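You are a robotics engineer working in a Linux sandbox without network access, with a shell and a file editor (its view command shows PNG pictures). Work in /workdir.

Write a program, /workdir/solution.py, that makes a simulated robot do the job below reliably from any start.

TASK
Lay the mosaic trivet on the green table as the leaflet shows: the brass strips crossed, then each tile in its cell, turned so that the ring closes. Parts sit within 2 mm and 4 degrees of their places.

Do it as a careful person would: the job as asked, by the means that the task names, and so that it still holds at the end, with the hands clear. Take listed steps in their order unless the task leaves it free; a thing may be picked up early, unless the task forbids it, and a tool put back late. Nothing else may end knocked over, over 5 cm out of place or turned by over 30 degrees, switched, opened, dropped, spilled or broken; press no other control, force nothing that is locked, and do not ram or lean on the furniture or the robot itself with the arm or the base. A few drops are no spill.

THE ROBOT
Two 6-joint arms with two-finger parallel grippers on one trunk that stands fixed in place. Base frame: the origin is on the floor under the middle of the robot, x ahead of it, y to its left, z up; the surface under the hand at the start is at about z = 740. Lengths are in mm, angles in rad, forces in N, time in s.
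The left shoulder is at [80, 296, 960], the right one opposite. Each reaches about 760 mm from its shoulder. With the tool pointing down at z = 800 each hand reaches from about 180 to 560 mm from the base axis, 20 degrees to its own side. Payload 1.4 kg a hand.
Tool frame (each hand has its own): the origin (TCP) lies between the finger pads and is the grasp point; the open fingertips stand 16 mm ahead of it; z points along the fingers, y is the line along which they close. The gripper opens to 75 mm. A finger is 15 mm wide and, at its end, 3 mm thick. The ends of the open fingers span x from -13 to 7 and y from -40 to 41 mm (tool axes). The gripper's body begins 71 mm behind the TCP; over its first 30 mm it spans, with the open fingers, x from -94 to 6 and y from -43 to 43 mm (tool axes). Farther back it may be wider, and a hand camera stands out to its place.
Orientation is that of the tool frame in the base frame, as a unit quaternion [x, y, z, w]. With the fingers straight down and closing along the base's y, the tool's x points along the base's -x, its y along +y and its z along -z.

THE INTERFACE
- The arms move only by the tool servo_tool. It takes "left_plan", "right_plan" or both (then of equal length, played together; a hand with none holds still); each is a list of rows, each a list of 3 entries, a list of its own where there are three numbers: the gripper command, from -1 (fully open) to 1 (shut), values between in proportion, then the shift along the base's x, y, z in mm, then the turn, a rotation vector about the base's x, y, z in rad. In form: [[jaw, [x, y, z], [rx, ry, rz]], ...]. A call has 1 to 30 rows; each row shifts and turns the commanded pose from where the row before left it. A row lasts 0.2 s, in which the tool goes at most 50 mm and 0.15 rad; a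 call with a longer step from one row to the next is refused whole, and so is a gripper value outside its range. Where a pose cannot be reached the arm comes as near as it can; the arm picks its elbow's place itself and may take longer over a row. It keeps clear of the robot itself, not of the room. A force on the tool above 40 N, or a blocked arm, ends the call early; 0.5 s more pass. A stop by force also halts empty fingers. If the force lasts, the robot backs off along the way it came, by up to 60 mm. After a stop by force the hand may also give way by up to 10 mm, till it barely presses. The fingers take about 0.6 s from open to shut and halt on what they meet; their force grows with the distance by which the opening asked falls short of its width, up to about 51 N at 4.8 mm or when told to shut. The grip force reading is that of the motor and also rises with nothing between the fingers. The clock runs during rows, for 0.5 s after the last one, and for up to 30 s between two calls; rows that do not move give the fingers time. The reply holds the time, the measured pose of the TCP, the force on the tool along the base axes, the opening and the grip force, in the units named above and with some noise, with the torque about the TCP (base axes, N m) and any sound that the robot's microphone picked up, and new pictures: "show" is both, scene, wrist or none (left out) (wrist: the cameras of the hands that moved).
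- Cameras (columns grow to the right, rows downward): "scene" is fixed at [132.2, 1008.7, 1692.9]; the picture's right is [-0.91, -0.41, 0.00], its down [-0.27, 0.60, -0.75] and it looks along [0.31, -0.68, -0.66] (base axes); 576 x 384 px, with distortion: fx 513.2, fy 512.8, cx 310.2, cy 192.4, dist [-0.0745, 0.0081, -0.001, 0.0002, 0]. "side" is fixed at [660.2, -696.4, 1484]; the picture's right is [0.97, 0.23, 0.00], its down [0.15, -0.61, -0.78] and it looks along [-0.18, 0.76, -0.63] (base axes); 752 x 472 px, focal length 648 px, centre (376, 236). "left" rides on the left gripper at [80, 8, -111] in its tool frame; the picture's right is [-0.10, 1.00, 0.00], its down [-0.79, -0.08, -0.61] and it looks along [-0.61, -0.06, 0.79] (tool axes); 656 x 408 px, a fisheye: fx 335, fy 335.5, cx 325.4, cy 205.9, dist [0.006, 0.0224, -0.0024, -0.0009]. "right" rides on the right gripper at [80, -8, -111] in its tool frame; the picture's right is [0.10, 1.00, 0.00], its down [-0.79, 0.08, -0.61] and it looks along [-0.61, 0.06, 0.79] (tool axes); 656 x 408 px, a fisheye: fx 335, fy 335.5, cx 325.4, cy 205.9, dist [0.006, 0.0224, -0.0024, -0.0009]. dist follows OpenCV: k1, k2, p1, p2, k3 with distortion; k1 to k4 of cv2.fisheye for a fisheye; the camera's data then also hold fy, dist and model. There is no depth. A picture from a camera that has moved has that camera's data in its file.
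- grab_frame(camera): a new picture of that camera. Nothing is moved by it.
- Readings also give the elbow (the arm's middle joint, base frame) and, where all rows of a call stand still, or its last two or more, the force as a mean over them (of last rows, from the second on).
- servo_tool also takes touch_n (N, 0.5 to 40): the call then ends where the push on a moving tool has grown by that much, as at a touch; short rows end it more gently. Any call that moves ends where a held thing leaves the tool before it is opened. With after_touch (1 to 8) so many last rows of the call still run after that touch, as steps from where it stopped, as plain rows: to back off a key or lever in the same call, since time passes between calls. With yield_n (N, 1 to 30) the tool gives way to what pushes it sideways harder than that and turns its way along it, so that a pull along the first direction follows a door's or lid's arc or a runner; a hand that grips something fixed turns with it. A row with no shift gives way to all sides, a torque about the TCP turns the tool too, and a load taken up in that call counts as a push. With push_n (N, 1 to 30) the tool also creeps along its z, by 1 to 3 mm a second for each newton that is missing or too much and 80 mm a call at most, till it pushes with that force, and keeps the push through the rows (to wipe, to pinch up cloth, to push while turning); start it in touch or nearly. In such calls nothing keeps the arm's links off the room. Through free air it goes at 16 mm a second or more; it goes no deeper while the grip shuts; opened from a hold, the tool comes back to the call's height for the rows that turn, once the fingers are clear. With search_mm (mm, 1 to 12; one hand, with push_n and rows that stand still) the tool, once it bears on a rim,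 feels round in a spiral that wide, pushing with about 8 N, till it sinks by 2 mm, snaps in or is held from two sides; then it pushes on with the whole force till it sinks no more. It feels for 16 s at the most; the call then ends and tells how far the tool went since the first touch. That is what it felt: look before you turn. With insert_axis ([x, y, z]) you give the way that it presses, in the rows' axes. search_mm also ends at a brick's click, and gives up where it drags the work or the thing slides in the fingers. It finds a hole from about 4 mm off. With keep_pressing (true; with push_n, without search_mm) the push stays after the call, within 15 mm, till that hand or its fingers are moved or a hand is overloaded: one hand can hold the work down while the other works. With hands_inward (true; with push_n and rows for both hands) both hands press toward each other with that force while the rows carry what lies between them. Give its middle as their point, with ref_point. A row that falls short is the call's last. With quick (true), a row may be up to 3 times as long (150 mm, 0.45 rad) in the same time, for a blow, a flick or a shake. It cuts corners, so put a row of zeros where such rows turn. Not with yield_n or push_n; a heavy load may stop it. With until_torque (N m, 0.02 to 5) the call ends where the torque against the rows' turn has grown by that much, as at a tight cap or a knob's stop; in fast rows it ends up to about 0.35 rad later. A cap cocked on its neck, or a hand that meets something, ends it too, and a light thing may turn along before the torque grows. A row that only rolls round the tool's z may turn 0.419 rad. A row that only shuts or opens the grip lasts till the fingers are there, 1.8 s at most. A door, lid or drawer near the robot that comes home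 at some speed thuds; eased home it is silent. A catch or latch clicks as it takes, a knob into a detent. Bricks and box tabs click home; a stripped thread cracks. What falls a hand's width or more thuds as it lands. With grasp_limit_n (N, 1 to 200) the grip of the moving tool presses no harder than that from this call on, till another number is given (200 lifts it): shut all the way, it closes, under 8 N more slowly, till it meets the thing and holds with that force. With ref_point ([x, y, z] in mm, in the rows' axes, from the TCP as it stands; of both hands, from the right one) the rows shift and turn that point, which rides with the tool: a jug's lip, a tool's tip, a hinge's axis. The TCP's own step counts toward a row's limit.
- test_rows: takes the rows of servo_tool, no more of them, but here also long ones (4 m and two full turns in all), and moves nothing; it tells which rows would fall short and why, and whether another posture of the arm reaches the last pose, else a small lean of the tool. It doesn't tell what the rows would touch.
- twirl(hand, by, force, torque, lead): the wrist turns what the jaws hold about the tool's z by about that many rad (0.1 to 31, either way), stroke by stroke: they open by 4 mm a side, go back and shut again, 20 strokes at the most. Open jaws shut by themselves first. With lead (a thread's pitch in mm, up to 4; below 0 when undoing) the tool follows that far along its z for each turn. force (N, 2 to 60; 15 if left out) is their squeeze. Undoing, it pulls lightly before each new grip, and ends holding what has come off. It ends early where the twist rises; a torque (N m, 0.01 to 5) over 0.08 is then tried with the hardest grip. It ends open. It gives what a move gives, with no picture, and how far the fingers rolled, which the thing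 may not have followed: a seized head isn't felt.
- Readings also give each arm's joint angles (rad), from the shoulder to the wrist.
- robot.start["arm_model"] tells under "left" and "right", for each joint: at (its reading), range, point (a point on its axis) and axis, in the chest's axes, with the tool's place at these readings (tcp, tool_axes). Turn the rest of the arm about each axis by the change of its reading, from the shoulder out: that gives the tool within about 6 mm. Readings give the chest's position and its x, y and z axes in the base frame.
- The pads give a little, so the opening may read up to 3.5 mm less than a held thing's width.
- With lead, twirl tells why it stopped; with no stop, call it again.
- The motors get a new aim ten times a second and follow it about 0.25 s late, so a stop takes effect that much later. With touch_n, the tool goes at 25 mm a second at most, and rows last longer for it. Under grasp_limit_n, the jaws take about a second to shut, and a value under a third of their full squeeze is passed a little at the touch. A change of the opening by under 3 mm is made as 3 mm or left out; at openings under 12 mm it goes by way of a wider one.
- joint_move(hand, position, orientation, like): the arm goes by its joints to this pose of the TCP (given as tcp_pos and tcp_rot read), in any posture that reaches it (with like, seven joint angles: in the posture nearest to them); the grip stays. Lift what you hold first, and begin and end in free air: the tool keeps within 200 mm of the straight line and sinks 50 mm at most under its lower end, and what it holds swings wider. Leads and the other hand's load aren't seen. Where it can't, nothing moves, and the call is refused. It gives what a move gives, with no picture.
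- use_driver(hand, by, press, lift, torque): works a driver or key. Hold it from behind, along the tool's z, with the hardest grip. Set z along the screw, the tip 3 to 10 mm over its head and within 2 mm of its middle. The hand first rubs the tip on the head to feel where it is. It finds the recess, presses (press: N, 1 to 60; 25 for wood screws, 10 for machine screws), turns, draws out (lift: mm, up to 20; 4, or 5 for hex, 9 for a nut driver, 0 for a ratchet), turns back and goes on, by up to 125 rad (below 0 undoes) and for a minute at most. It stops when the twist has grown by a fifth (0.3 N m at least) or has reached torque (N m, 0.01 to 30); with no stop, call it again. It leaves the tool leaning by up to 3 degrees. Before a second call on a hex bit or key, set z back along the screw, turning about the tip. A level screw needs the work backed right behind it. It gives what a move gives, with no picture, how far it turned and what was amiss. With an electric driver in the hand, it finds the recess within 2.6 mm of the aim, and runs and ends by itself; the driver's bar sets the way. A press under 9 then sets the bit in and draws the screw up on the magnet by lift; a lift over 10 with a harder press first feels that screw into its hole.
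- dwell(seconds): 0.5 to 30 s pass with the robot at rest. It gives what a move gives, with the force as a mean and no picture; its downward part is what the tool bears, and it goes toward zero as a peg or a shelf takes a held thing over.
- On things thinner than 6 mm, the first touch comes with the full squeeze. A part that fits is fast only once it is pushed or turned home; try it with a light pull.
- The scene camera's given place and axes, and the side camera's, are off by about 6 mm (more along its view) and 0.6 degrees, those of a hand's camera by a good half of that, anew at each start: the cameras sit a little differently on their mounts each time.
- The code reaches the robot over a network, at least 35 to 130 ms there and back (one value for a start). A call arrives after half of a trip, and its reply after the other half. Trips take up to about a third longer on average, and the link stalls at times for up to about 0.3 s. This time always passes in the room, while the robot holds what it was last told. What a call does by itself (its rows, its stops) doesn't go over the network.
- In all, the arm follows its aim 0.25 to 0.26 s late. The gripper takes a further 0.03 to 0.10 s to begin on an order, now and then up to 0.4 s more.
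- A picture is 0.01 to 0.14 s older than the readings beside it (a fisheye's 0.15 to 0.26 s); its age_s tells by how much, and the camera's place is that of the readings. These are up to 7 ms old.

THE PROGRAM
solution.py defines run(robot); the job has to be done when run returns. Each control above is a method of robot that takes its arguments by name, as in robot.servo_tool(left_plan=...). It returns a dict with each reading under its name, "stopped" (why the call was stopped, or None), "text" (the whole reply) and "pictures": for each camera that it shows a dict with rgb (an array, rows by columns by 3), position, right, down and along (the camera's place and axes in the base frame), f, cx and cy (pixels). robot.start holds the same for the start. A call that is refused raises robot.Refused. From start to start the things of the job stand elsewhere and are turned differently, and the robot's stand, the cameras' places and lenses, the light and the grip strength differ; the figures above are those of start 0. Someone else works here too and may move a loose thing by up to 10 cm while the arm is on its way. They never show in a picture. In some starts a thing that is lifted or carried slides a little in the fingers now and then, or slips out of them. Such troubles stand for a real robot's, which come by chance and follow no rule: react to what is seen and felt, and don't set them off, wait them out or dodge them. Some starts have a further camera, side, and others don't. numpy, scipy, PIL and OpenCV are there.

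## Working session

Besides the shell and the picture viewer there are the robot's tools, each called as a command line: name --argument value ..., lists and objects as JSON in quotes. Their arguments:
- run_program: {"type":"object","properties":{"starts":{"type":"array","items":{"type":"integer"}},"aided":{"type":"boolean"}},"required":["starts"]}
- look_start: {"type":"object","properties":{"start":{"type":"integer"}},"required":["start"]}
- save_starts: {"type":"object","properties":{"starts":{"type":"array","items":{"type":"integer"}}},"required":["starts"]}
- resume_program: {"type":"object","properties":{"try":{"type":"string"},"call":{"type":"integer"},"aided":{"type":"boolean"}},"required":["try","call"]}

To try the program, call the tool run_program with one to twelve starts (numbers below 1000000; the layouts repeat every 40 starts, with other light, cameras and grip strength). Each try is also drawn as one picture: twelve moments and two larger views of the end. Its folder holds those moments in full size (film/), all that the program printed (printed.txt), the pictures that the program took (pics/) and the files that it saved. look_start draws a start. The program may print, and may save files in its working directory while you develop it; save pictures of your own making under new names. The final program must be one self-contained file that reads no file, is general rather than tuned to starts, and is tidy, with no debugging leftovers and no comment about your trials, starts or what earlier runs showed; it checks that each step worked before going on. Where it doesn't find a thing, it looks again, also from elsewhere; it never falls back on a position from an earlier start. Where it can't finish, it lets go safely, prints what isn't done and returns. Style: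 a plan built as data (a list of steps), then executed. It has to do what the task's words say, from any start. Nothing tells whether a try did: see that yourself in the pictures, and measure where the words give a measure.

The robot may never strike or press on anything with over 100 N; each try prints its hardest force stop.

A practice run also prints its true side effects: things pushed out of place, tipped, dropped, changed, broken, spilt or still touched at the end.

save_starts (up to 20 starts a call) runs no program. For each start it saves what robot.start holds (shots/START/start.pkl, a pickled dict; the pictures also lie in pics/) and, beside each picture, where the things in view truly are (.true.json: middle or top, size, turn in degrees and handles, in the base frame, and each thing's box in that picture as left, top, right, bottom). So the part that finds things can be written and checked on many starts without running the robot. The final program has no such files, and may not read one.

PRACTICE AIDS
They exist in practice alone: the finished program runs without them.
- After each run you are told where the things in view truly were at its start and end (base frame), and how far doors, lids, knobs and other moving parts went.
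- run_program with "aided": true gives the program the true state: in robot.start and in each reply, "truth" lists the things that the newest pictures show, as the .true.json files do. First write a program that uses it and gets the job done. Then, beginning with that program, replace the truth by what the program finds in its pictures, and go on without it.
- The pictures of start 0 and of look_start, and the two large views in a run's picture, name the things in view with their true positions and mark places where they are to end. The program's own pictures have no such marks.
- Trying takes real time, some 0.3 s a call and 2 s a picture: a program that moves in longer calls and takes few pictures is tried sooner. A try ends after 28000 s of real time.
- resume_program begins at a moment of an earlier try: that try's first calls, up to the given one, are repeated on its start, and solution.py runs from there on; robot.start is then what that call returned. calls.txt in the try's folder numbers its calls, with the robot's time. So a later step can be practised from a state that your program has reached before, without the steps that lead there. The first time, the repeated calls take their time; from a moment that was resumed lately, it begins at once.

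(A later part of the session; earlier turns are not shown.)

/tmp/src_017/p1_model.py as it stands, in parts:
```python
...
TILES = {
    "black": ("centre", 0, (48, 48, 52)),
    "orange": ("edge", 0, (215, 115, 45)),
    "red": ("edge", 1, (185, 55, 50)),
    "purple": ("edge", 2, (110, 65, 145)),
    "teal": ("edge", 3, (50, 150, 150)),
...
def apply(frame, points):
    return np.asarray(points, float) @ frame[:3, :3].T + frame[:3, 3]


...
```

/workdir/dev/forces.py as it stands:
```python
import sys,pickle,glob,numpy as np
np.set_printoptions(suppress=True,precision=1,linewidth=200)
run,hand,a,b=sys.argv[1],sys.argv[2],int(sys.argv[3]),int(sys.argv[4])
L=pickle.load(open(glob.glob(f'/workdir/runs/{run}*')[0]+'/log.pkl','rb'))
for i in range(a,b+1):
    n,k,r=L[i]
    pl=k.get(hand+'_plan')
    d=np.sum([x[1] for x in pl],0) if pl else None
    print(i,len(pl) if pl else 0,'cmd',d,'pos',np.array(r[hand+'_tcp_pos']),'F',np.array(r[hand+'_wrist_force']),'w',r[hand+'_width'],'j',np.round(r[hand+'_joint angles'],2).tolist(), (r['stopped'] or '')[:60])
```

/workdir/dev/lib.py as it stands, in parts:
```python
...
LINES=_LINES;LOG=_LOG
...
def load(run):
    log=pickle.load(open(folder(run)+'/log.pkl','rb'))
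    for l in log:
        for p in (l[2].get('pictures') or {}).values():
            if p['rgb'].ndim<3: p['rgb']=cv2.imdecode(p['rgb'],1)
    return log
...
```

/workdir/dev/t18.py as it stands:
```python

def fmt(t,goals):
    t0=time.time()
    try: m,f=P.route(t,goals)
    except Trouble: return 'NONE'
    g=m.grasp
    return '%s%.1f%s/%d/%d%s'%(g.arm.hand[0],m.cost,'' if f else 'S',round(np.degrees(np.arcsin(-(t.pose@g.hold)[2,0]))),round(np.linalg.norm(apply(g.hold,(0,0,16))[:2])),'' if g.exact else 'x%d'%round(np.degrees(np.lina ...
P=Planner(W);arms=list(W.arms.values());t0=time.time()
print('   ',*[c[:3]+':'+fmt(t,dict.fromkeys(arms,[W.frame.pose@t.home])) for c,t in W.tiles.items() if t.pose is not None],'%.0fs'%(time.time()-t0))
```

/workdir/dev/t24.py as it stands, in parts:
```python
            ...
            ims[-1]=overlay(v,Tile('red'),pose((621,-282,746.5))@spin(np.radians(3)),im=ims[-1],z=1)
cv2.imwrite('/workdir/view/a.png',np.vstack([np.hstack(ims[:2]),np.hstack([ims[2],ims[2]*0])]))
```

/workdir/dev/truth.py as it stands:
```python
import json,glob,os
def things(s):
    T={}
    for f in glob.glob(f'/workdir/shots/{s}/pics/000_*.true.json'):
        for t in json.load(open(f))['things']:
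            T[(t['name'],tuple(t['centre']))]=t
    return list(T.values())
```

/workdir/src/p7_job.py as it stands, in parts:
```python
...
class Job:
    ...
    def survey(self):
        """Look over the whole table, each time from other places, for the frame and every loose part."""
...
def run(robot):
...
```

```bash
cd /workdir; grep -nE "STEP|TROUBLE|move |STOP" runs/022_start26/trace.txt | cut -c1-220 | sed -n 1,80p
```

```text
1:  0 STEP lower strip near the handle
30: 15   move brass strip right cost 3.1 True lean 28 back 8 twist 0 from [ 481. -181.] to [507.   9.]
52: 38 STEP lower strip far from the handle
55: 40   move brass strip left cost 1.1 True lean 28 back 8 twist 0 from [256. -67.] to [452.  10.]
77: 64 STEP upper strip on the left
80: 67   move brass strip right cost 3.2 True lean 20 back 12 twist 0 from [ 482. -257.] to [480.  36.]
102: 90 STEP upper strip on the right
105: 93   move brass strip right cost 4.8 True lean 10 back 14 twist 0 from [ 481. -296.] to [480. -17.]
127:116 STEP black tile
128:116   move black tile left cost 9.3 True lean 28 back 12 twist 0 from [546. 314.] to [480.  10.]
147:136 STEP purple tile
148:136   move purple tile left cost 11.7 False lean 40 back 0 twist 0 from [638. 171.] to [305.   0.]
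157:151   move purple tile right cost 7.2 True lean 20 back 0 twist 0 from [308.  -1.] to [426.  10.]
176:171 STEP teal tile
177:171   move teal tile left cost 29.5 False lean 52 back 13 twist 12 from [754. 280.] to [ 305. -120.]
184:180 TROUBLE the teal tile isn't between the fingers
203:197   move teal tile left cost 26.9 False lean 52 back 12 twist 0 from [741. 281.] to [ 305. -120.]
211:206 STOPPED stopped in row 5 (left hand): the force on the tool passed its limit at 40 N (the readings are from after the stop); the commanded pose is now the mea
212:206 TROUBLE stopped in row 5 (left hand): the force on the tool passed its limit at 40 N (the readings are from after the stop); the commanded pose is now the measured one
213:210 STOPPED stopped in row 25 (left hand): the arm was blocked; the commanded pose is now the measured one
214:210 TROUBLE stopped in row 25 (left hand): the arm was blocked; the commanded pose is now the measured one
235:224   move teal tile left cost 40.3 False lean 53 back 13 twist 12 from [758. 280.] to [ 305. -120.]
236:226 STOPPED stopped in row 30 (left hand): the arm was blocked; the commanded pose is now the measured one
237:226 TROUBLE stopped in row 30 (left hand): the arm was blocked; the commanded pose is now the measured one
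238:229 STOPPED stopped in row 24 (left hand): the arm was blocked; the commanded pose is now the measured one
239:229 TROUBLE stopped in row 24 (left hand): the arm was blocked; the commanded pose is now the measured one
240:229 STEP red tile
253:243   move red tile right cost 13.3 False lean 41 back 0 twist 0 from [ 646. -302.] to [305. -60.]
264:259   move red tile right cost 9.0 True lean 28 back 0 twist 0 from [305. -57.] to [481.  63.]
283:279 STEP orange tile
284:279   move orange tile left cost 8.5 True lean 29 back 0 twist 0 from [516. 241.] to [534.  11.]
303:299 STEP brown tile
304:299   move brown tile right cost 12.1 False lean 17 back 0 twist 0 from [326. 146.] to [305. 120.]
311:313   move brown tile left cost 9.8 True lean 20 back 0 twist 0 from [305. 123.] to [426. -43.]
330:333 STEP yellow tile
331:333   move yellow tile right cost 17.6 False lean 50 back 12 twist 0 from [658. -56.] to [305.   0.]
339:346   move yellow tile left cost 9.5 True lean 10 back 0 twist 0 from [306.   6.] to [426.  64.]
356:365 STEP green tile
357:365   move green tile left cost 11.9 False lean 10 back 0 twist 0 from [410. 217.] to [340. 180.]
364:378   move green tile right cost 9.6 True lean 20 back 0 twist 0 from [337. 179.] to [533. -45.]
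385:399 STEP blue tile
386:399   move blue tile right cost 11.9 True lean 35 back 0 twist 0 from [ 647. -163.] to [534.  63.]
```

```bash
cd /workdir; cat tr.sh; grep -nE "STEP|TROUBLE|move |STOP" runs/022_start15/trace.txt | cut -c1-220 | sed -n 1,80p
```

```text
#!/bin/sh
# tr.sh run from to [grep -v pattern]
d=$(ls -d /workdir/runs/$1* | tail -1)
awk -v a=${2:-0} -v b=${3:-9999} '$1+0>=a && $1+0<=b && $1 ~ /^[0-9]+$/' $d/trace.txt | grep -Ev "${4:-zzzz}" | sed 's/  */ /g; s/\. / /g; s/\.\]/]/g; s/\[ /[/g' | cut -c1-200
1:  0 STEP lower strip near the handle
24: 15   move brass strip right cost 2.5 True lean 28 back 8 twist 0 from [ 523. -220.] to [558. -90.]
44: 37 STEP lower strip far from the handle
47: 39   move brass strip right cost 2.8 True lean 28 back 50 twist 0 from [348. -48.] to [504. -89.]
67: 61 STEP upper strip on the left
70: 63   move brass strip right cost 3.8 True lean 20 back 12 twist 0 from [ 541. -292.] to [531. -62.]
92: 87 STEP upper strip on the right
95: 89   move brass strip right cost 5.7 True lean 28 back 8 twist 0 from [ 548. -326.] to [ 531. -116.]
135:126 STEP black tile
136:126   move black tile right cost 7.0 True lean 20 back 0 twist 0 from [371.  96.] to [531. -89.]
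157:146 STEP purple tile
158:146   move purple tile left cost 18.4 False lean 50 back 13 twist 12 from [683.  43.] to [375.  60.]
166:162   move purple tile right cost 7.6 True lean -0 back 0 twist 0 from [379.  53.] to [477. -89.]
183:181 STEP teal tile
184:181   move teal tile left cost 18.1 False lean 50 back 7 twist 24 from [674. 202.] to [375.  60.]
194:198   move teal tile right cost 7.1 True lean 11 back 0 twist 0 from [380.  47.] to [ 531. -143.]
213:218 STEP red tile
214:218 TROUBLE the red tile wasn't found
229:233   move red tile right cost 12.7 False lean 28 back 0 twist 0 from [ 561. -405.] to [ 305. -120.]
236:248   move red tile right cost 7.9 True lean 20 back 0 twist 0 from [ 307. -120.] to [531. -36.]
257:269 STEP orange tile
258:269 TROUBLE the orange tile wasn't found
274:284 TROUBLE the orange tile is out of reach
291:296 TROUBLE the orange tile is out of reach
306:308 TROUBLE the orange tile wasn't found
322:320 TROUBLE the orange tile is out of reach
323:320 STEP brown tile
340:332   move brown tile right cost 12.8 True lean 35 back 0 twist 0 from [532.  49.] to [ 477. -144.]
363:354 STEP yellow tile
364:354   move yellow tile right cost 19.1 False lean 41 back 7 twist 24 from [ 681. -403.] to [340. -60.]
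373:373   move yellow tile right cost 9.5 True lean 10 back 0 twist 0 from [346. -52.] to [477. -35.]
394:393 STEP green tile
395:393   move green tile right cost 10.9 True lean 34 back 0 twist 0 from [415. 173.] to [ 584. -143.]
398:397 TROUBLE the green tile isn't where it was
414:411   move green tile right cost 9.9 True lean 28 back 0 twist 0 from [338. 190.] to [ 586. -144.]
435:432 STEP blue tile
436:432   move blue tile right cost 16.3 False lean 41 back 12 twist 0 from [ 688. -243.] to [340. -60.]
443:445   move blue tile right cost 10.7 True lean 28 back 0 twist 0 from [346. -60.] to [586. -36.]
```

```bash
cd /workdir; ./tr.sh 022_start26 171 229 'frame sup'; python dev/forces.py 022_start26 left 171 230
```

```text
171 SEAT sup 0.98 vis 0.84 [0.5 -0.4 -1 ] [0.3 -0.8 -0.5] [0.8 0.6 1.5]
171 STEP teal tile
171 move teal tile left cost 29.5 False lean 52 back 13 twist 12 from [754 280] to [305 -120]
176 part sup 0.76 vis 1.00 [-14 -0.2 0.8] [-0.3 0.5 0.5]
178 glide [0 0 14 -6 4 0] [-6.8 0.6 -5.1] [0 1 -2 1 0 0]
178 align [-6.7 -0.1 -3.9 0.3]
179 glide [-1 9 -20 10 -3 -1] [-4.1 0.5 1.1] [0 0 -10 4 -2 -0]
179 align [-3.9 0.1 1.4 0 ]
180 width 0.0
180 TROUBLE the teal tile isn't between the fingers
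197 frame 8 [479.9 9.1 752.3] -0.5127856700024416 [81.1 -0.5 -1.8 -2.5]
197 strip? 0.01 0.39 0.28 [574 258.3 754.4] [[10, 16], [12, 28]]
197 strip? 0.01 0.25 0.28 [657.1 -72.3 752.3] [[13, 17], [28, 12]]
197 strip? 0.00 0.21 0.07 [502.8 223.8 754 ] [[5, 8], [7, 8]]
197 strip? 0.01 0.21 0.34 [709 -104.2 744.6] [[18, 33], [22, 34]]
197 strips []
197 tiles {'black': [481.0, 11.0, 764.0], 'orange': [519.0, 242.0, 746.0], 'red': [646.0, -299.0, 745.0], 'purple': [427.0, 10.0, 764.0], 'teal': [741.0, 281.0, 754.0], 'green': [411.0, 216.0, 746.0],
197 errors [array([-8., 8., -14., -89., -14., -23., -25., 1., 4]), array([-5., 3., 1., 21., 13., 72., 3., 0., 0])]
197 move teal tile left cost 26.9 False lean 52 back 12 twist 0 from [741 281] to [305 -120]
201 part sup 0.86 vis 1.00 [-19.5 -2.6 -7.2] [-0 0.6 1.1]
203 glide [-2 19 -58 19 -4 -2] [2.1 0.5 8.5] [0 -1 -1 0 -1 0]
203 align [2.4 0.2 9.9 -0.2]
204 glide [-2 5 6 2 1 3] [-5.3 1.7 -6 ] [1 -12 31 -10 2 1]
204 align [-5.1 2.2 -6 0.2]
205 glide [-1 42 -66 41 -1 -3] [-4.9 0.8 -7.4] [2 -14 29 -11 2 0]
205 align [-4.8 1.2 -7.5 -0.2]
206 STOPPED stopped in row 5 (left hand): the force on the tool passed its limit at 40 N (the readings are from after the stop); the commanded pose is now the mea
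206 TROUBLE stopped in row 5 (left hand): the force on the tool passed its limit at 40 N (the readings are from after the stop); the commanded pose is now the measured one
210 STOPPED stopped in row 25 (left hand): the arm was blocked; the commanded pose is now the measured one
210 TROUBLE stopped in row 25 (left hand): the arm was blocked; the commanded pose is now the measured one
224 frame 10 [481 8.6 751.8] -0.5414149364346146 [83.2 -2.1 -2.4 -8.8]
224 strip? 0.00 0.42 0.13 [575.3 260.8 753.5] [[5, 8], [8, 13]]
224 strip? 0.01 0.29 0.45 [771.5 -138.5 764.5] [[44, 28], [45, 28]]
224 strip? 0.01 0.27 0.30 [706.5 -76.4 742 ] [[23, 20], [26, 30]]
224 strip? 0.01 0.23 0.36 [653.1 -64.8 762.8] [[13, 16], [36, 11]]
224 strips []
224 tiles {'black': [481.0, 11.0, 764.0], 'orange': [521.0, 240.0, 746.0], 'red': [647.0, -300.0, 745.0], 'purple': [427.0, 10.0, 764.0], 'teal': [758.0, 280.0, 746.0], 'green': [413.0, 216.0, 746.0],
224 errors [array([-7., 13., -25., -84., -14., -23., -26., 2., 3]), array([-6., 3., -2., 23., 12., 72., 2., 0., 0])]
224 move teal tile left cost 40.3 False lean 53 back 13 twist 12 from [758 280] to [305 -120]
226 STOPPED stopped in row 30 (left hand): the arm was blocked; the commanded pose is now the measured one
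226 TROUBLE stopped in row 30 (left hand): the arm was blocked; the commanded pose is now the measured one
229 STOPPED stopped in row 24 (left hand): the arm was blocked; the commanded pose is now the measured one
229 TROUBLE stopped in row 24 (left hand): the arm was blocked; the commanded pose is now the measured one
229 STEP red tile
171 0 cmd None pos [271.5 371.2 938.7] F [-0.6 -0.2 -0.1] w 63.7 j [-0.29, 0.08, 0.0, 1.93, 1.22, 1.59, -0.11] 
172 1 cmd [0 0 0] pos [271.5 371.3 938.6] F [-0.6  0.5 -0.5] w 74.8 j [-0.29, 0.08, 0.0, 1.93, 1.22, 1.59, -0.11] 
173 0 cmd None pos [271.5 371.3 938.6] F [ 0.5 -0.5 -0.6] w 74.8 j [-0.29, 0.08, 0.0, 1.93, 1.22, 1.59, -0.11] 
174 30 cmd [ 463.6  -93.7 -157. ] pos [728.8 281.  768.8] F [ 2.2 -0.4 -0.4] w 74.8 j [0.01, 1.4, 0.0, 0.56, 0.39, 1.5, -0.04] 
175 5 cmd [0 0 0] pos [728.8 280.9 768.8] F [ 2.6 -0.2 -0.6] w 74.8 j [0.01, 1.4, 0.0, 0.56, 0.39, 1.5, -0.04] 
176 1 cmd [0 0 0] pos [728.8 280.9 768.9] F [ 2.5 -0.3 -0.1] w 74.8 j [0.01, 1.4, 0.0, 0.56, 0.39, 1.5, -0.04] 
177 2 cmd [ 10.1   1.  -17.8] pos [739.8 280.8 761.2] F [-0.1  0.5 -0.1] w 74.8 j [0.01, 1.51, 0.0, 0.38, 0.44, 1.5, -0.04] 
178 15 cmd [ -0.3   0.  -20.8] pos [741.9 278.9 739.1] F [ 1.9  0.2 -1.3] w 74.8 j [0.02, 1.54, 0.0, 0.41, 0.35, 1.51, -0.04] 
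179 14 cmd [ 1.2 -0.3  1.9] pos [744.8 278.9 744.1] F [-1.6 -0.2  1.3] w 74.8 j [0.02, 1.55, 0.0, 0.38, 0.37, 1.5, -0.05] 
180 1 cmd [0 0 0] pos [744.2 279.  740. ] F [ 1.6  0.2 -0.7] w 0.0 j [0.02, 1.59, 0.0, 0.32, 0.4, 1.5, -0.05] 
181 1 cmd [0 0 0] pos [743.2 278.9 738.3] F [-0.4 -0.5  0.5] w 14.0 j [0.02, 1.55, 0.0, 0.39, 0.36, 1.5, -0.05] 
182 6 cmd [-2.3  0.4 33.3] pos [735.7 279.8 757.6] F [-2.   0.6 -0.2] w 14.0 j [0.02, 1.46, 0.0, 0.48, 0.39, 1.5, -0.05] 
183 0 cmd None pos [739.4 279.6 764.1] F [-1.1 -0.4 -1. ] w 14.0 j [0.02, 1.46, 0.0, 0.46, 0.39, 1.5, -0.05] 
184 1 cmd [0 0 0] pos [740.8 279.3 769.2] F [ 2.6 -0.1  0. ] w 75.0 j [0.02, 1.47, 0.0, 0.43, 0.41, 1.5, -0.05] 
185 0 cmd None pos [739.5 279.5 767. ] F [ 0.3  0.5 -0.6] w 75.0 j [0.02, 1.47, 0.0, 0.44, 0.41, 1.5, -0.05] 
186 27 cmd [-486.    22.5  146.4] pos [252.8 300.8 921.7] F [ 0.  -0.3 -0.6] w 75.0 j [-0.12, 0.26, 0.0, 1.91, 1.37, 1.51, 0.26] 
187 1 cmd [0 0 0] pos [255.3 301.2 922.6] F [-0.5 -0.2 -0.6] w 75.0 j [-0.12, 0.26, 0.0, 1.9, 1.37, 1.51, 0.26] 
188 9 cmd [158.3   9.6  -5.5] pos [412.5 311.9 922.9] F [-1.7 -0.3  0.1] w 75.0 j [-0.07, 0.58, 0.0, 1.31, 1.34, 1.58, 0.33] 
189 1 cmd [0 0 0] pos [412.5 311.9 922.9] F [-0.7  0.8  0. ] w 75.0 j [-0.07, 0.58, 0.0, 1.31, 1.34, 1.58, 0.33] 
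190 8 cmd [119.7 -47.4 -27.1] pos [534.1 265.2 897.1] F [-0.2  0.6  1.1] w 75.0 j [0.08, 0.78, 0.0, 1.05, 1.06, 1.68, 0.3] 
191 1 cmd [0 0 0] pos [534.1 265.2 897.1] F [ 0.4 -0.4 -0.1] w 75.0 j [0.09, 0.78, 0.0, 1.05, 1.06, 1.68, 0.3] 
192 12 cmd [ -17.6 -200.9    0. ] pos [520.1  62.4 900.4] F [ 1.5 -0.4  1.1] w 75.0 j [0.5, 1.02, 0.0, 0.6, 1.26, 1.78, 0.52] 
193 1 cmd [0 0 0] pos [519.   63.2 898.6] F [0.9 0.  0.4] w 75.0 j [0.5, 1.02, 0.0, 0.61, 1.26, 1.78, 0.52] 
194 8 cmd [-118.9  -17.2   15.6] pos [400.4  47.6 902.8] F [ 2.  -0.7  0.1] w 75.0 j [0.58, 0.86, 0.0, 0.92, 1.44, 1.62, 0.8] 
195 1 cmd [0 0 0] pos [400.4  47.8 902.7] F [-0.5  0.6  0.7] w 75.0 j [0.58, 0.86, 0.0, 0.92, 1.44, 1.62, 0.8] 
196 10 cmd [-147.4   23.1    3.1] pos [253.1  70.6 910.2] F [ 0.7 -0.2 -0.3] w 75.0 j [0.7, 0.48, 0.0, 1.58, 1.33, 1.45, 0.75] 
197 1 cmd [0 0 0] pos [253.   70.6 910.2] F [0.4 0.1 0.8] w 75.0 j [0.7, 0.48, 0.0, 1.58, 1.33, 1.45, 0.75] 
198 1 cmd [0 0 0] pos [252.3  70.6 910.7] F [ 0.8 -0.2 -0.7] w 63.9 j [0.71, 0.48, 0.0, 1.58, 1.33, 1.45, 0.75] 
199 0 cmd None pos [252.2  70.6 910.7] F [ 0.7  0.2 -0.1] w 63.9 j [0.71, 0.48, 0.0, 1.59, 1.33, 1.45, 0.75] 
200 30 cmd [ 472.   207.4 -119.1] pos [728.  273.2 811.7] F [ 0.2 -0.4  1.1] w 63.9 j [0.06, 1.26, 0.0, 0.69, 0.36, 1.67, 0.1] 
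201 1 cmd [0 0 0] pos [727.9 273.3 811.6] F [ 0.1 -0.3  1.1] w 63.9 j [0.06, 1.26, 0.0, 0.69, 0.36, 1.67, 0.1] 
202 3 cmd [ 17.7   3.2 -25.7] pos [738.6 277.9 767. ] F [1.  0.1 0.4] w 63.9 j [0.05, 1.51, 0.0, 0.35, 0.47, 1.68, 0.1] 
203 16 cmd [ -0.2   0.  -20.9] pos [745.2 279.1 753.2] F [ 1.2  0.4 -0.4] w 63.9 j [0.05, 1.55, 0.0, 0.34, 0.41, 1.68, 0.1] 
204 14 cmd [-3.1 -0.1 -5.4] pos [737.4 280.4 738.4] F [-1.1  0.3  0.4] w 63.9 j [0.05, 1.54, 0.0, 0.4, 0.39, 1.69, 0.1] 
205 14 cmd [ 1.  -0.6  2.1] pos [737.8 279.5 736.9] F [-0.7  0.1  0.4] w 63.9 j [0.05, 1.57, 0.0, 0.33, 0.43, 1.69, 0.1] 
206 14 cmd [ 0.4 -0.2  1.9] pos [744.7 275.7 755.4] F [-2.7  0.6  1.5] w 63.9 j [0.06, 1.5, 0.0, 0.44, 0.35, 1.69, 0.1] stopped in row 5 (left hand): the force on the tool passed i
207 1 cmd [0 0 0] pos [744.  276.2 750.8] F [ 0.  -0.4  0.4] w 75.0 j [0.06, 1.52, 0.0, 0.4, 0.37, 1.69, 0.1] 
208 8 cmd [-0.5 -0.9 55.5] pos [736.8 276.3 787.2] F [-0.7 -0.2  0.9] w 75.0 j [0.06, 1.42, 0.0, 0.45, 0.46, 1.69, 0.1] 
209 12 cmd [0. 0. 0.] pos [741.2 274.6 803.8] F [-2.2  0.2  0.5] w 75.0 j [0.06, 1.39, 0.0, 0.48, 0.44, 1.69, 0.1] 
210 25 cmd [-443.6  101.   123. ] pos [286.2 372.1 919.3] F [-1.4 -0.2 -0.3] w 75.0 j [-0.12, 0.4, 0.0, 1.74, 1.4, 1.73, -0.47] stopped in row 25 (left hand): the arm was blocked; the comm
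211 12 cmd [0. 0. 0.] pos [293.  372.9 921.5] F [ 0.2  0.1 -0.4] w 75.0 j [-0.12, 0.4, 0.0, 1.72, 1.4, 1.73, -0.47] 
212 0 cmd None pos [293.1 372.9 921.5] F [-1.  0.  0.] w 75.0 j [-0.12, 0.4, 0.0, 1.72, 1.4, 1.73, -0.47] 
213 6 cmd [-10.4 -37.1   5.9] pos [284.7 337.9 925.3] F [ 1.4  0.8 -0.4] w 75.0 j [-0.11, 0.38, 0.0, 1.73, 1.42, 1.62, -0.09] 
214 1 cmd [0 0 0] pos [284.7 337.9 925.3] F [ 0.7 -0.7  0.7] w 75.0 j [-0.11, 0.38, 0.0, 1.73, 1.42, 1.62, -0.09] 
215 6 cmd [158.4   8.7  -5.8] pos [439.3 347.2 926.3] F [-0.1 -0.9 -0.1] w 75.0 j [-0.1, 0.73, 0.0, 1.06, 1.44, 1.59, -0.09] 
216 1 cmd [0 0 0] pos [439.3 347.2 926.3] F [-0.7  0.  -0.2] w 75.0 j [-0.1, 0.73, 0.0, 1.06, 1.44, 1.59, -0.09] 
217 8 cmd [119.5 -48.4 -27.7] pos [556.9 297.7 898.8] F [-2.   0.4  0.2] w 75.0 j [0.0, 0.92, 0.0, 0.8, 1.17, 1.53, -0.14] 
218 1 cmd [0 0 0] pos [556.9 297.7 898.8] F [-1.  -0.1 -0.5] w 75.0 j [0.0, 0.92, 0.0, 0.8, 1.17, 1.53, -0.14] 
219 12 cmd [ -18.6 -200.8   -0.7] pos [542.9  95.6 895.2] F [ 0.6 -1.  -0.5] w 75.0 j [0.4, 1.04, 0.0, 0.58, 1.22, 1.6, 0.06] 
220 1 cmd [0 0 0] pos [541.5  96.4 893.1] F [ 2.5  0.2 -0.3] w 75.0 j [0.4, 1.04, 0.0, 0.59, 1.22, 1.6, 0.06] 
221 8 cmd [-118.7  -16.7   17.4] pos [421.8  81.2 900.5] F [-0.2 -0.6 -0.6] w 75.0 j [0.52, 0.94, 0.0, 0.79, 1.5, 1.6, 0.35] 
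222 1 cmd [0 0 0] pos [422.   81.1 900.6] F [-0.5 -0.1 -0.5] w 75.0 j [0.52, 0.94, 0.0, 0.79, 1.5, 1.6, 0.35] 
223 10 cmd [-147.3   23.5    4.4] pos [275.3 104.9 910. ] F [-0.7  0.  -0.5] w 75.0 j [0.67, 0.55, 0.0, 1.5, 1.4, 1.53, 0.32] 
224 1 cmd [0 0 0] pos [275.4 104.9 910.1] F [-0.4  0.1  0.5] w 75.0 j [0.67, 0.55, 0.0, 1.5, 1.4, 1.53, 0.32] 
225 0 cmd None pos [275.8 103.6 911.9] F [ 0.2 -0.4  0.2] w 75.0 j [0.67, 0.54, 0.0, 1.5, 1.4, 1.53, 0.32] 
226 30 cmd [ 463.3  175.3 -132.5] pos [731.1 275.4 758.6] F [ 1.9 -0.5 -1.2] w 75.0 j [0.02, 1.51, 0.0, 0.36, 0.5, 1.51, -0.04] stopped in row 30 (left hand): the arm was blocked; the comm
227 8 cmd [-2.7  0.1 53.2] pos [725.5 275.6 800.7] F [ 2.  -0.5 -1.4] w 75.0 j [0.02, 1.44, 0.0, 0.34, 0.62, 1.51, -0.04] 
228 12 cmd [0. 0. 0.] pos [731.4 276.1 821.2] F [-0.6 -0.7  0.8] w 75.0 j [0.02, 1.38, 0.0, 0.39, 0.58, 1.52, -0.04] 
229 24 cmd [-474.9   24.   104.4] pos [244.1 298.  918.3] F [-1.4  0.  -0.7] w 75.0 j [-0.11, 0.26, 0.0, 1.95, 1.36, 1.51, 0.27] stopped in row 24 (left hand): the arm was blocked; the comm
230 12 cmd [0. 0. 0.] pos [250.6 299.  920.2] F [-0.7  0.1 -0.5] w 75.0 j [-0.11, 0.26, 0.0, 1.92, 1.36, 1.51, 0.27] 
```

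```bash
cd /workdir; cat dev/lib.py | head -80; ls shots/6 shots/6/pics; cat dev/t4.py; cat dev/hook.py
```

```text
import sys,pickle,time,glob,os
sys.path.insert(0,'/workdir/dev')
from mont import *
import truth
for _f in sorted(glob.glob('/workdir/src/p[0-9]*.py'))+['/workdir/dev/hook.py']: exec(compile(open(_f).read(),_f,'exec'))
np.set_printoptions(suppress=True,linewidth=200,precision=2)
LINES=_LINES;LOG=_LOG
def folder(run): return sorted(glob.glob(f'/workdir/runs/{run}*'))[-1]
def load(run):
    log=pickle.load(open(folder(run)+'/log.pkl','rb'))
    for l in log:
        for p in (l[2].get('pictures') or {}).values():
            if p['rgb'].ndim<3: p['rgb']=cv2.imdecode(p['rgb'],1)
    return log
def overlay(view,body,where,boxes=(),im=None,z=2):
    if im is None: im=cv2.resize(np.clip(view.rgb[...,::-1]*(0.6+0.4*view.clear[...,None]),0,255).astype(np.uint8),None,fx=z,fy=z,interpolation=cv2.INTER_CUBIC)
    sh=outline(view,body,where,boxes)
    if not len(sh.pixels): return im
    o,f=nearest_edges(view,sh,1.5)
    for p,oo,ff in zip(sh.pixels,o,f):
        q=(p+.5)*z-.5
        if abs(q).max()<5000: cv2.circle(im,(int(q[0]*8),int(q[1]*8)),8,(255,255,0) if ff and abs(oo)<.9 else (255,0,255),-1,cv2.LINE_AA,3)
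    return im
shots/6:
pics
start.pkl

shots/6/pics:
000_left.json
000_left.png
000_left.true.json
000_right.json
000_right.png
000_right.true.json
000_scene.json
000_scene.png
000_scene.true.json
000_side.json
000_side.png
000_side.true.json
from lib import *
# offline check of the survey and the planner on the recorded surveys
class Fake:
    Refused=Exception
    def __init__(s,log): s.log=log;s.start=log[0][2];s.i=0
    def servo_tool(s,show='none',**k):
        if show=='wrist': s.i+=1
        return s.log[s.i][2]
for n in sys.argv[1:]:
    del LINES[:];t0=time.time()
    job=Job(Fake(load(f'009_start{n}')));job.survey();W=job.world
    print(n,'%.0f s'%(time.time()-t0),[l[-20:].split()[-1] for l in LINES if 'frame sup' in l][-7:],[l[9:] for l in LINES if l[4:9]=='frame'],sum(t.pose is not None for t in W.tiles.values()),[l[13:17] for l in LINES if 'strip?' in l],len(W.strips))
    pickle.dump(W,open(f'/tmp/w{n}.pkl','wb'))
    for l in LINES:
        if 'strip?' in l and float(l.split()[2])>0.05: print('   ',' '.join(l.split()[2:]))
    exec(open('t18.py').read())


# ======================= development hook
import pickle as _pickle, traceback as _tb, time as _time, os as _os
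np.set_printoptions(suppress=True, linewidth=200, precision=1)
_LOG, _LINES, _SHOW, _FITS = [], [], None, []
def dbg(*a, level=1):
    line = "%3d " % (len(_LOG) - 1) + " ".join(str(x) for x in a)
    _LINES.append(line)
    if level == 0: print(line)
def dbg_step(a, b, axes=None):
    s = world_step(a, b)
    R = (a if axes is None else axes)[:3, :3]
    return "%s %s" % ((s[:3] @ R).round(1), np.degrees(s[3:] @ R).round(1))
def dbg_world(w):
    dbg("strips", [t.pose[:3, 3].round().tolist() for t in w.strips])
    dbg("tiles", {c: t.pose[:3, 3].round().tolist() if t.pose is not None else None for c, t in w.tiles.items()})
    dbg("errors", [(a.errors * np.r_[[1000] * 6, 1, 1, 1]).round() for a in w.arms.values()])
def show(view, body, seen, boxes, name):
    shape = outline(view, body, seen.pose, boxes)
    if len(shape.pixels):
        o, f = nearest_edges(view, shape, 1.5)
        _FITS.append((len(_LOG) - 1, name, shape.pixels.astype(np.float32), f & (np.abs(o) < .9)))
class _Logged:
    def __init__(s, robot):
        s.robot, s.start, s.Refused = robot, robot.start, robot.Refused
        s.note("start", {}, robot.start)
    def note(s, name, k, r):
        r = dict(r)
        r["pictures"] = {c: {**p, "rgb": cv2.imencode(".png", np.asarray(p["rgb"]), [cv2.IMWRITE_PNG_COMPRESSION, 1])[1]} for c, p in (r.get("pictures") or {}).items()}
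        _LOG.append((name, k, r))
    def __getattr__(s, name):
        def call(**k):
            r = getattr(s.robot, name)(**k)
            for p in (r.get("pictures") or {}).values(): p["_n"] = len(_LOG)
            s.note(name, k, r)
            if r.get("stopped"): dbg("STOPPED", r["stopped"][:150], level=0)
            for key in r:
                if "sound" in key or "heard" in key: dbg("SOUND", r[key], level=0)
            return r
        return call
_run = run
def run(robot):
    t0 = _time.process_time()
    try:
        _run(_Logged(robot))
    except Exception:
        print(_tb.format_exc()[-700:]); _LINES.append(_tb.format_exc())
    finally:
        print("calls", len(_LOG), "pictures", sum(len(l[2]["pictures"]) for l in _LOG), "cpu %.0f" % (_time.process_time() - t0))
        open("trace.txt", "w").write("\n".join(_LINES) + "\n")
        _pickle.dump(_LOG, open("log.pkl", "wb")); _pickle.dump(_FITS, open("fits.pkl", "wb")); _pickle.dump(_FITARGS, open("fitargs.pkl", "wb"))
_FITARGS = []
def dbg_fit(view, body, expected, covariance, boxes, best):
    import sys as _s
    kind = ("frame", [(getattr(p, "colour", None), p.seat) for p in body.parts]) if isinstance(body, Frame) else ("tile", body.colour) if isinstance(body, Tile) else ("strip", None) if isinstance(body, Strip) else None
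    f = _s._getframe(2); names = [f.f_code.co_name, f.f_back and f.f_back.f_code.co_name]
    if kind and getattr(view, "origin", None): _FITARGS.append(dict(origin=view.origin, eye=view.eye.copy(), kind=kind, expected=expected, cov=covariance, boxes=list(boxes), by=names, best=tuple(best)))
_view0 = Arm.view
def _view(self, picture, joints):
    v = _view0(self, picture, joints); v.origin = (picture.get("_n"), self.hand, self.mount, self.width); return v
Arm.view = _view
```

```bash
cd /workdir; sed -n 1,140p src/p1_model.py
```

```text
"""Lay the mosaic trivet: cross the brass strips in the frame, then set the nine tiles.

The hand cameras do all the seeing. Models of the frame, the parts and the fingers are
fitted to the edges in their pictures, and the frame doubles as the target on which the
arms are calibrated. Lengths are in mm and angles in rad unless a name says otherwise.
"""
from collections import namedtuple
from itertools import islice, product

import cv2
import numpy as np
from scipy import ndimage
from scipy.linalg import block_diag
from scipy.spatial.transform import Rotation

# ---------------------------------------------------------------------------- the job

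# Places are given in the frame's axes: origin in the middle of the cork, x to the handle.
PITCH = 54.0
CORK_HEIGHT = 12.0
WALL_HEIGHT = 10.0
WALL_INNER, WALL_OUTER = 80.0, 89.0
HANDLE_MIDDLE, HANDLE_RADIUS = 118.0, 20.0
TILE_HALF = np.array([25.0, 25.0, 6.5])
STRIP_HALF = np.array([83.5, 1.5, 5.0])
STONE = 49.0 / 13

# The white stones of each pattern; the top row lies toward the tile's x, the left toward its y.
PATTERNS = {
    "centre": ("....#####....", ".#..#####..#.", "..#.#####.#..", "...#######...",
               "#############", "#############", "#############", "#############",
               "#############", "...#######...", "..#.#####.#..", ".#..#####..#.",
               "....#####...."),
    "edge": (".............", ".............", ".............", "..#########..",
             "#############", "#############", "##.........##", ".............",
             "......#......", "......#......", "......#......", ".....###.....",
             ".....###....."),
    "corner": (".............", ".............", ".............", ".............",
               ".............", "##...........", "###..........", "####.........",
               ".####........", "..####.......", "...####......", "....####.....",
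               ".....###....."),
}
CELLS = {"centre": (0, 0), "edge": (1, 0), "corner": (1, -1)}

# Each tile's pattern, the quarter turns that take it to its cell, and its colour.
TILES = {
    "black": ("centre", 0, (48, 48, 52)),
    "orange": ("edge", 0, (215, 115, 45)),
    "red": ("edge", 1, (185, 55, 50)),
    "purple": ("edge", 2, (110, 65, 145)),
    "teal": ("edge", 3, (50, 150, 150)),
    "green": ("corner", 0, (75, 150, 65)),
    "blue": ("corner", 1, (70, 100, 175)),
    "yellow": ("corner", 2, (215, 180, 55)),
    "brown": ("corner", 3, (112, 72, 52)),
}
TABLE_COLOUR = np.array([140.0, 165.0, 135.0])

# ---------------------------------------------------------------------------- poses

AHEAD, LEFT, UP = np.eye(3)


def turn(vector):
    return cv2.Rodrigues(np.asarray(vector, float))[0]


def turn_vector(matrix):
    return Rotation.from_matrix(matrix).as_rotvec()


def pose(place=(0, 0, 0), axes=np.eye(3)):
    result = np.eye(4)
    result[:3, :3], result[:3, 3] = axes, place
    return result


def spin(angle, axis=UP):
    return pose(axes=turn(np.multiply(axis, angle)))


def inverse(frame):
    return pose(-frame[:3, :3].T @ frame[:3, 3], frame[:3, :3].T)


def apply(frame, points):
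    return np.asarray(points, float) @ frame[:3, :3].T + frame[:3, 3]


def stepped(frame, step):
    """The pose after a shift and a turn in its own axes."""
    return frame @ pose(step[:3], turn(step[3:]))


def step_between(first, second):
    relative = inverse(first) @ second
    return np.r_[relative[:3, 3], turn_vector(relative[:3, :3])]


def world_step(first, second):
    """The shift and the turn, in the base's axes, from one pose to another."""
    return np.r_[second[:3, 3] - first[:3, 3], turn_vector(second[:3, :3] @ first[:3, :3].T)]


def heading(frame):
    return np.arctan2(frame[1, 0], frame[0, 0])


def uppermost(frame):
    """The quarter turns about a pose's x that make its z point most nearly up."""
    return spin(np.pi / 2 * round(np.arctan2(-frame[2, 1], frame[2, 2]) / (np.pi / 2)), AHEAD)


def levelled(frame):
    return pose(frame[:3, 3]) @ spin(heading(frame)) @ inverse(uppermost(frame))


def unit(vectors):
    return vectors / np.maximum(np.linalg.norm(vectors, axis=-1, keepdims=True), 1e-9)


def squared_up(axes):
    left, _, right = np.linalg.svd(np.asarray(axes, float))
    return left @ right


def spread(shift, tilt, yaw, height=None):
    """Covariance of a pose in its own axes, from standard deviations in mm and degrees."""
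    turns = np.radians([tilt, tilt, yaw])
    return np.diag(np.r_[shift, shift, shift if height is None else height, turns] ** 2)


def in_axes(covariance, axes):
    """A pose's covariance, rewritten for other axes (the columns of the given matrix)."""
    both = np.kron(np.eye(2), axes)
    return both.T @ covariance @ both


# ---------------------------------------------------------------------------- outlines
```

```bash
cd /workdir; cat dev/truth.py; cat dev/t18.py; python - <<'E'
import json,glob,numpy as np
for n in range(30):
    th={}
    for f in glob.glob(f'shots/{n}/pics/*.true.json'):
        d=json.load(open(f))
        for t in (d if isinstance(d,list) else d.get('things',d.get('truth',[]))):
            if 'tile' in t['name']: th[t['name']]=t
    if not th: print(n,'-');continue
    ds=[]
    for k,t in th.items():
        p=np.array(t.get('middle',t.get('top')))[:2]
        ds.append((round(min(np.hypot(p[0]-80,p[1]-s*296) for s in(1,-1))),k.split()[0],p.round().tolist()))
    ds.sort(reverse=True)
    print(n,len(th),[d for d in ds if d[0]>625])
E
```

```text
import json,glob,os
def things(s):
    T={}
    for f in glob.glob(f'/workdir/shots/{s}/pics/000_*.true.json'):
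        for t in json.load(open(f))['things']:
            T[(t['name'],tuple(t['centre']))]=t
    return list(T.values())

def fmt(t,goals):
    t0=time.time()
    try: m,f=P.route(t,goals)
    except Trouble: return 'NONE'
    g=m.grasp
    return '%s%.1f%s/%d/%d%s'%(g.arm.hand[0],m.cost,'' if f else 'S',round(np.degrees(np.arcsin(-(t.pose@g.hold)[2,0]))),round(np.linalg.norm(apply(g.hold,(0,0,16))[:2])),'' if g.exact else 'x%d'%round(np.degrees(np.linalg.norm(turn_vector(g.twist[:3,:3])))))
P=Planner(W);arms=list(W.arms.values());t0=time.time()
print('   ',*[c[:3]+':'+fmt(t,dict.fromkeys(arms,[W.frame.pose@t.home])) for c,t in W.tiles.items() if t.pose is not None],'%.0fs'%(time.time()-t0))Traceback (most recent call last):
  File "<stdin>", line 11, in <module>
IndexError: too many indices for array: array is 0-dimensional, but 1 were indexed
```

```bash
cd /workdir; PYTHONPATH=dev python - <<'E'
import truth,numpy as np
print(truth.things(6)[0])
for n in range(30):
    ds={}
    for t in truth.things(n):
        if 'tile' not in t['name']: continue
        p=np.array(t['centre'])[:2]
        ds[t['name']]=(round(min(np.hypot(p[0]-80,p[1]-s*296) for s in(1,-1))),t['name'].split()[0],p.round().astype(int).tolist())
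    print(n,len(ds),[d for d in sorted(ds.values(),reverse=True) if d[0]>625])
E
```

```text
{'name': 'brass strip', 'centre': [478.0, -158.0, 745.0], 'size': [167.0, 3.0, 10.0], 'yaw': -8.0, 'tilt': 0, 'foot_top_z': [740.0, 750.0], 'box': [156, 179, 176, 250]}
0 9 [(657, 'yellow', [677, -22])]
1 9 []
2 9 [(642, 'black', [664, 30])]
3 9 [(651, 'yellow', [664, -9])]
4 9 [(648, 'yellow', [706, -130])]
5 0 []
6 9 [(707, 'orange', [784, 232]), (636, 'red', [713, -353])]
7 9 [(684, 'teal', [711, -33]), (638, 'yellow', [709, -190]), (638, 'blue', [717, -267])]
8 9 [(656, 'orange', [736, 279]), (651, 'red', [667, -14])]
9 9 [(636, 'yellow', [660, -36])]
10 9 []
11 9 []
12 0 []
13 9 []
14 9 []
15 9 [(689, 'orange', [761, 191]), (651, 'purple', [680, 43])]
16 0 []
17 9 []
18 9 [(645, 'yellow', [669, -32])]
19 9 [(642, 'black', [684, 77])]
20 9 []
21 9 [(629, 'yellow', [672, -82])]
22 9 [(637, 'yellow', [665, 45])]
23 0 []
24 9 [(650, 'yellow', [669, -20])]
25 0 []
26 9 [(672, 'teal', [752, 282])]
27 9 []
28 9 []
29 9 [(635, 'yellow', [648, 11])]
```

```bash
cd /workdir; ls runs | tr '\n' ' '; cat > dev/world.py <<'E'
from lib import *
# world.py run...: replay a run's first survey and keep the World
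class Fake:
    Refused=Exception
    def __init__(s,log): s.log=log;s.start=log[0][2];s.i=0
    def servo_tool(s,show='none',**k):
        if show=='wrist':
            s.i+=1
            while not s.log[s.i][2].get('pictures'): s.i+=1
        return s.log[s.i][2]
if __name__=='__main__':
  for n in sys.argv[1:]:
    del LINES[:];t0=time.time()
    job=Job(Fake(load(n)));job.survey();W=job.world
    pickle.dump(W,open(f'/tmp/w{n.split("start")[1]}.pkl','wb'))
    print(n,'%.0f s'%(time.time()-t0),[c for c,t in W.tiles.items() if t.pose is None],len(W.strips),LINES[-1])
E
cd dev; (python world.py 022_start7 022_start15 017_start17 016_start2 016_start3 & python world.py 022_start26 020_start6 022_start13 016_start0 016_start1; wait)
```

```text
003_start7 004_start0 005_start18 006_start0 007_start0 008_start18 009_start0 009_start12 009_start16 009_start19 009_start20 009_start23 009_start25 009_start26 009_start5 009_start7 010_start0 011_start0 012_start0 013_start0 014_start0 015_start0 015_start1 015_start2 015_start3 016_start0 016_start1 016_start2 016_start3 017_start17 017_start19 017_start20 017_start7 018_start20 019_start20 020_start6 021_start6 022_start13 022_start15 022_start26 022_start7 022_start7 29 s [] 4  -1 errors [array([ -2.,  12., -15.,  17.,  13.,  15.,   0.,  -1.,   3.]), array([ -2.,  -5.,  13.,  15., -24., -55.,   8.,  -1.,   1.])]
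022_start15 37 s ['red'] 4  -1 errors [array([ -6.,   0., -16., -27.,  -7.,   1., -11.,   1.,  -1.]), array([ -4.,  -5.,  15.,  38., -14., -74.,  12.,   2.,   0.])]
017_start17 29 s [] 4  -1 errors [array([ -3.,   5.,  -3.,  12.,   3., -21.,   3.,   0.,   3.]), array([ -0.,  13., -17.,  69.,  37., -86.,  11.,   8.,   1.])]
016_start2 28 s [] 4  -1 errors [array([ -1.,  17., -12.,  57.,   1., -59.,  10.,  -4.,   4.]), array([ -5.,   5., -31.,   6.,   0.,  66.,  -6.,  -4.,  -4.])]
016_start3 29 s [] 4  -1 errors [array([ -6.,   6., -10.,   5., -16., -54.,  -1.,  -2.,   1.]), array([ -5.,  11., -31., -66., -21.,  16., -24.,  -4.,   1.])]
022_start26 29 s [] 4  -1 errors [array([-13.,  -4., -41., -56., -17., -24., -24.,  -1.,  -8.]), array([ -9.,  17., -35.,  36.,  14.,  68.,  -3.,   3.,  -0.])]
020_start6 36 s [] 4  -1 errors [array([ -4.,   7., -14.,  35.,  -0.,  44.,   5.,   2.,   0.]), array([ -3.,  23., -28.,  42.,  -7., -15.,   3.,  -1.,   2.])]
022_start13 26 s [] 4  -1 errors [array([ -7.,  12., -31.,  -6.,   0.,  11.,  -9.,  -1.,   0.]), array([ -6.,   3., -42., -21.,  -7., -82., -18.,   3.,  -6.])]
016_start0 31 s [] 4  -1 errors [array([ 1.,  3., -2., 11., -5., -3.,  3.,  3.,  2.]), array([  2.,  14., -20.,  23.,  25.,  20.,   0.,   1.,   2.])]
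016_start1 33 s [] 4  -1 errors [array([ 6.,  4., -7., 48., 31., 21.,  8., -2., -0.]), array([  4.,  15., -25., -15.,  -7.,  -6.,  -8.,  -4.,   2.])]
```

```bash
cd /workdir/dev; cat > top.py <<'E'
from lib import *
K=0.72
def px(p): return (int((560-p[1])*K*8),int((880-p[0])*K*8))
def poly(im,pts,col,fill=False):
    a=np.array([px(p) for p in pts],np.int32)
    (cv2.fillPoly(im,[a],col,cv2.LINE_AA,3) if fill else cv2.polylines(im,[a],True,col,1,cv2.LINE_AA,3))
def rect(where,half): return apply(where,np.array([(1,1,0),(1,-1,0),(-1,-1,0),(-1,1,0)])*half)
def top(W,title=''):
    c=W.clutter
    m=np.full((*c.bare.shape,3),235,np.uint8);m[c.to_covered<=0]=170;m[c.to_tall<=0]=(120,120,200)
    im=cv2.resize(m[::-1,::-1],None,fx=6*K,fy=6*K,interpolation=cv2.INTER_NEAREST)
    poly(im,rect(W.frame.pose,np.array([89,89,0])),(0,0,0))
    for n,t in W.tiles.items():
        if t.pose is not None: poly(im,rect(t.pose,t.half),tuple(int(v) for v in TILES[n][2][::-1]),True)
    for s in W.strips: poly(im,rect(s.pose,s.half),(0,130,160))
    for s in(1,-1): cv2.circle(im,px((80,296*s)),int(655*K*8),(200,200,200),1,cv2.LINE_AA,3)
    cv2.putText(im,title,(5,15),0,.5,(0,0,0))
    return im
if __name__=='__main__':
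    ims=[top(pickle.load(open(f'/tmp/w{n}.pkl','rb')),n) for n in sys.argv[1:]]
    cv2.imwrite('/workdir/view/a.png',np.vstack([np.hstack(ims[i:i+2]) for i in range(0,len(ims),2)]))
E
python top.py 6 7 15 26
```

```text
(no output)
```

View /workdir/view/a.png

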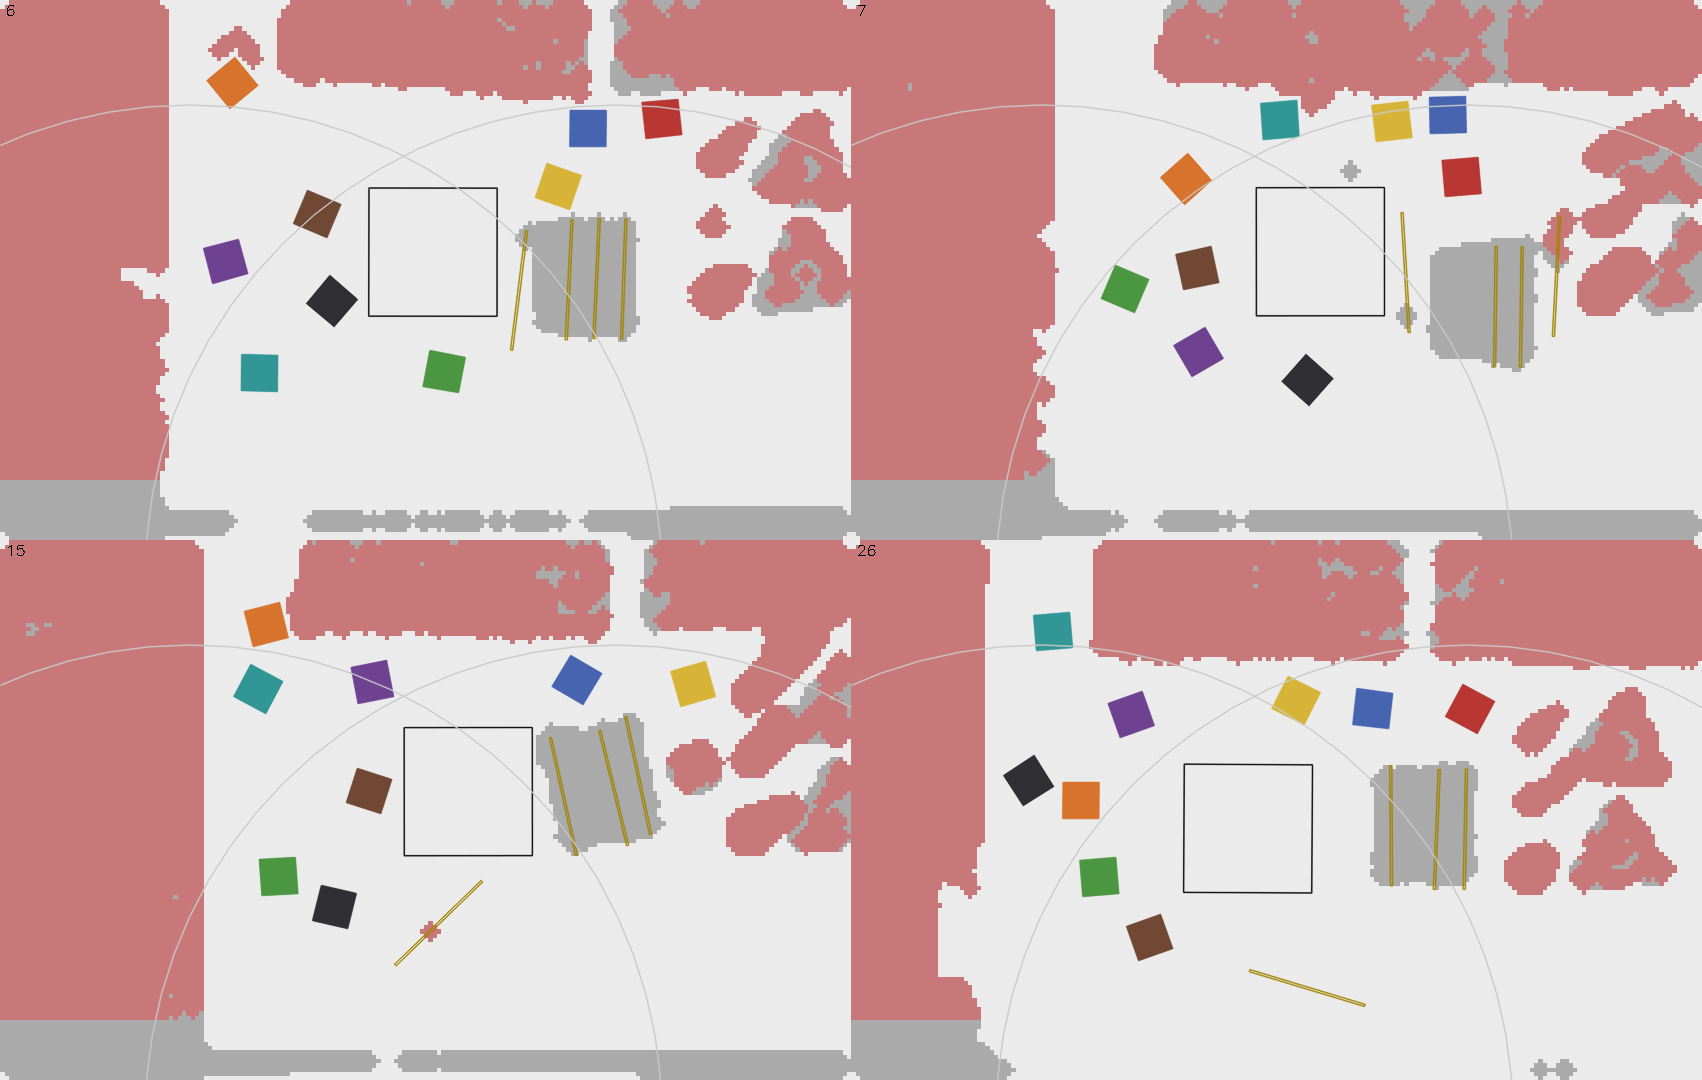

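```bash
cd /workdir; python - <<'E'
import cv2,numpy as np,os
ims=[]
for n in (15,26):
    a=cv2.imread(f'shots/{n}/pics/000_scene.png'); ims.append(cv2.resize(a,None,fx=1.5,fy=1.5,interpolation=cv2.INTER_CUBIC))
cv2.imwrite('view/a.png',np.hstack(ims))
E
PYTHONPATH=dev python -c "
import truth
for t in truth.things(15):
    if 'tile' not in t['name'] and 'strip' not in t['name']: print(t)"
```

```text
{'name': 'amber carafe', 'centre': [470.0, -480.0, 774.0], 'size': [64.0, 64.0, 68.0], 'yaw': -90.0, 'tilt': 0, 'foot_top_z': [740.0, 808.0], 'box': [-68, 228, -47, 268]}
{'name': 'walnut ring', 'centre': [510.0, -604.0, 745.0], 'size': [127.0, 114.0, 10.0], 'yaw': -86.0, 'tilt': 0, 'foot_top_z': [740.0, 750.0], 'box': [-63, 254, -51, 267]}
{'name': 'grounds glass', 'centre': [565.0, -480.0, 774.0], 'size': [56.0, 56.0, 68.0], 'yaw': -90.0, 'tilt': 0, 'foot_top_z': [740.0, 808.0], 'box': [-59, 255, -26, 297]}
```

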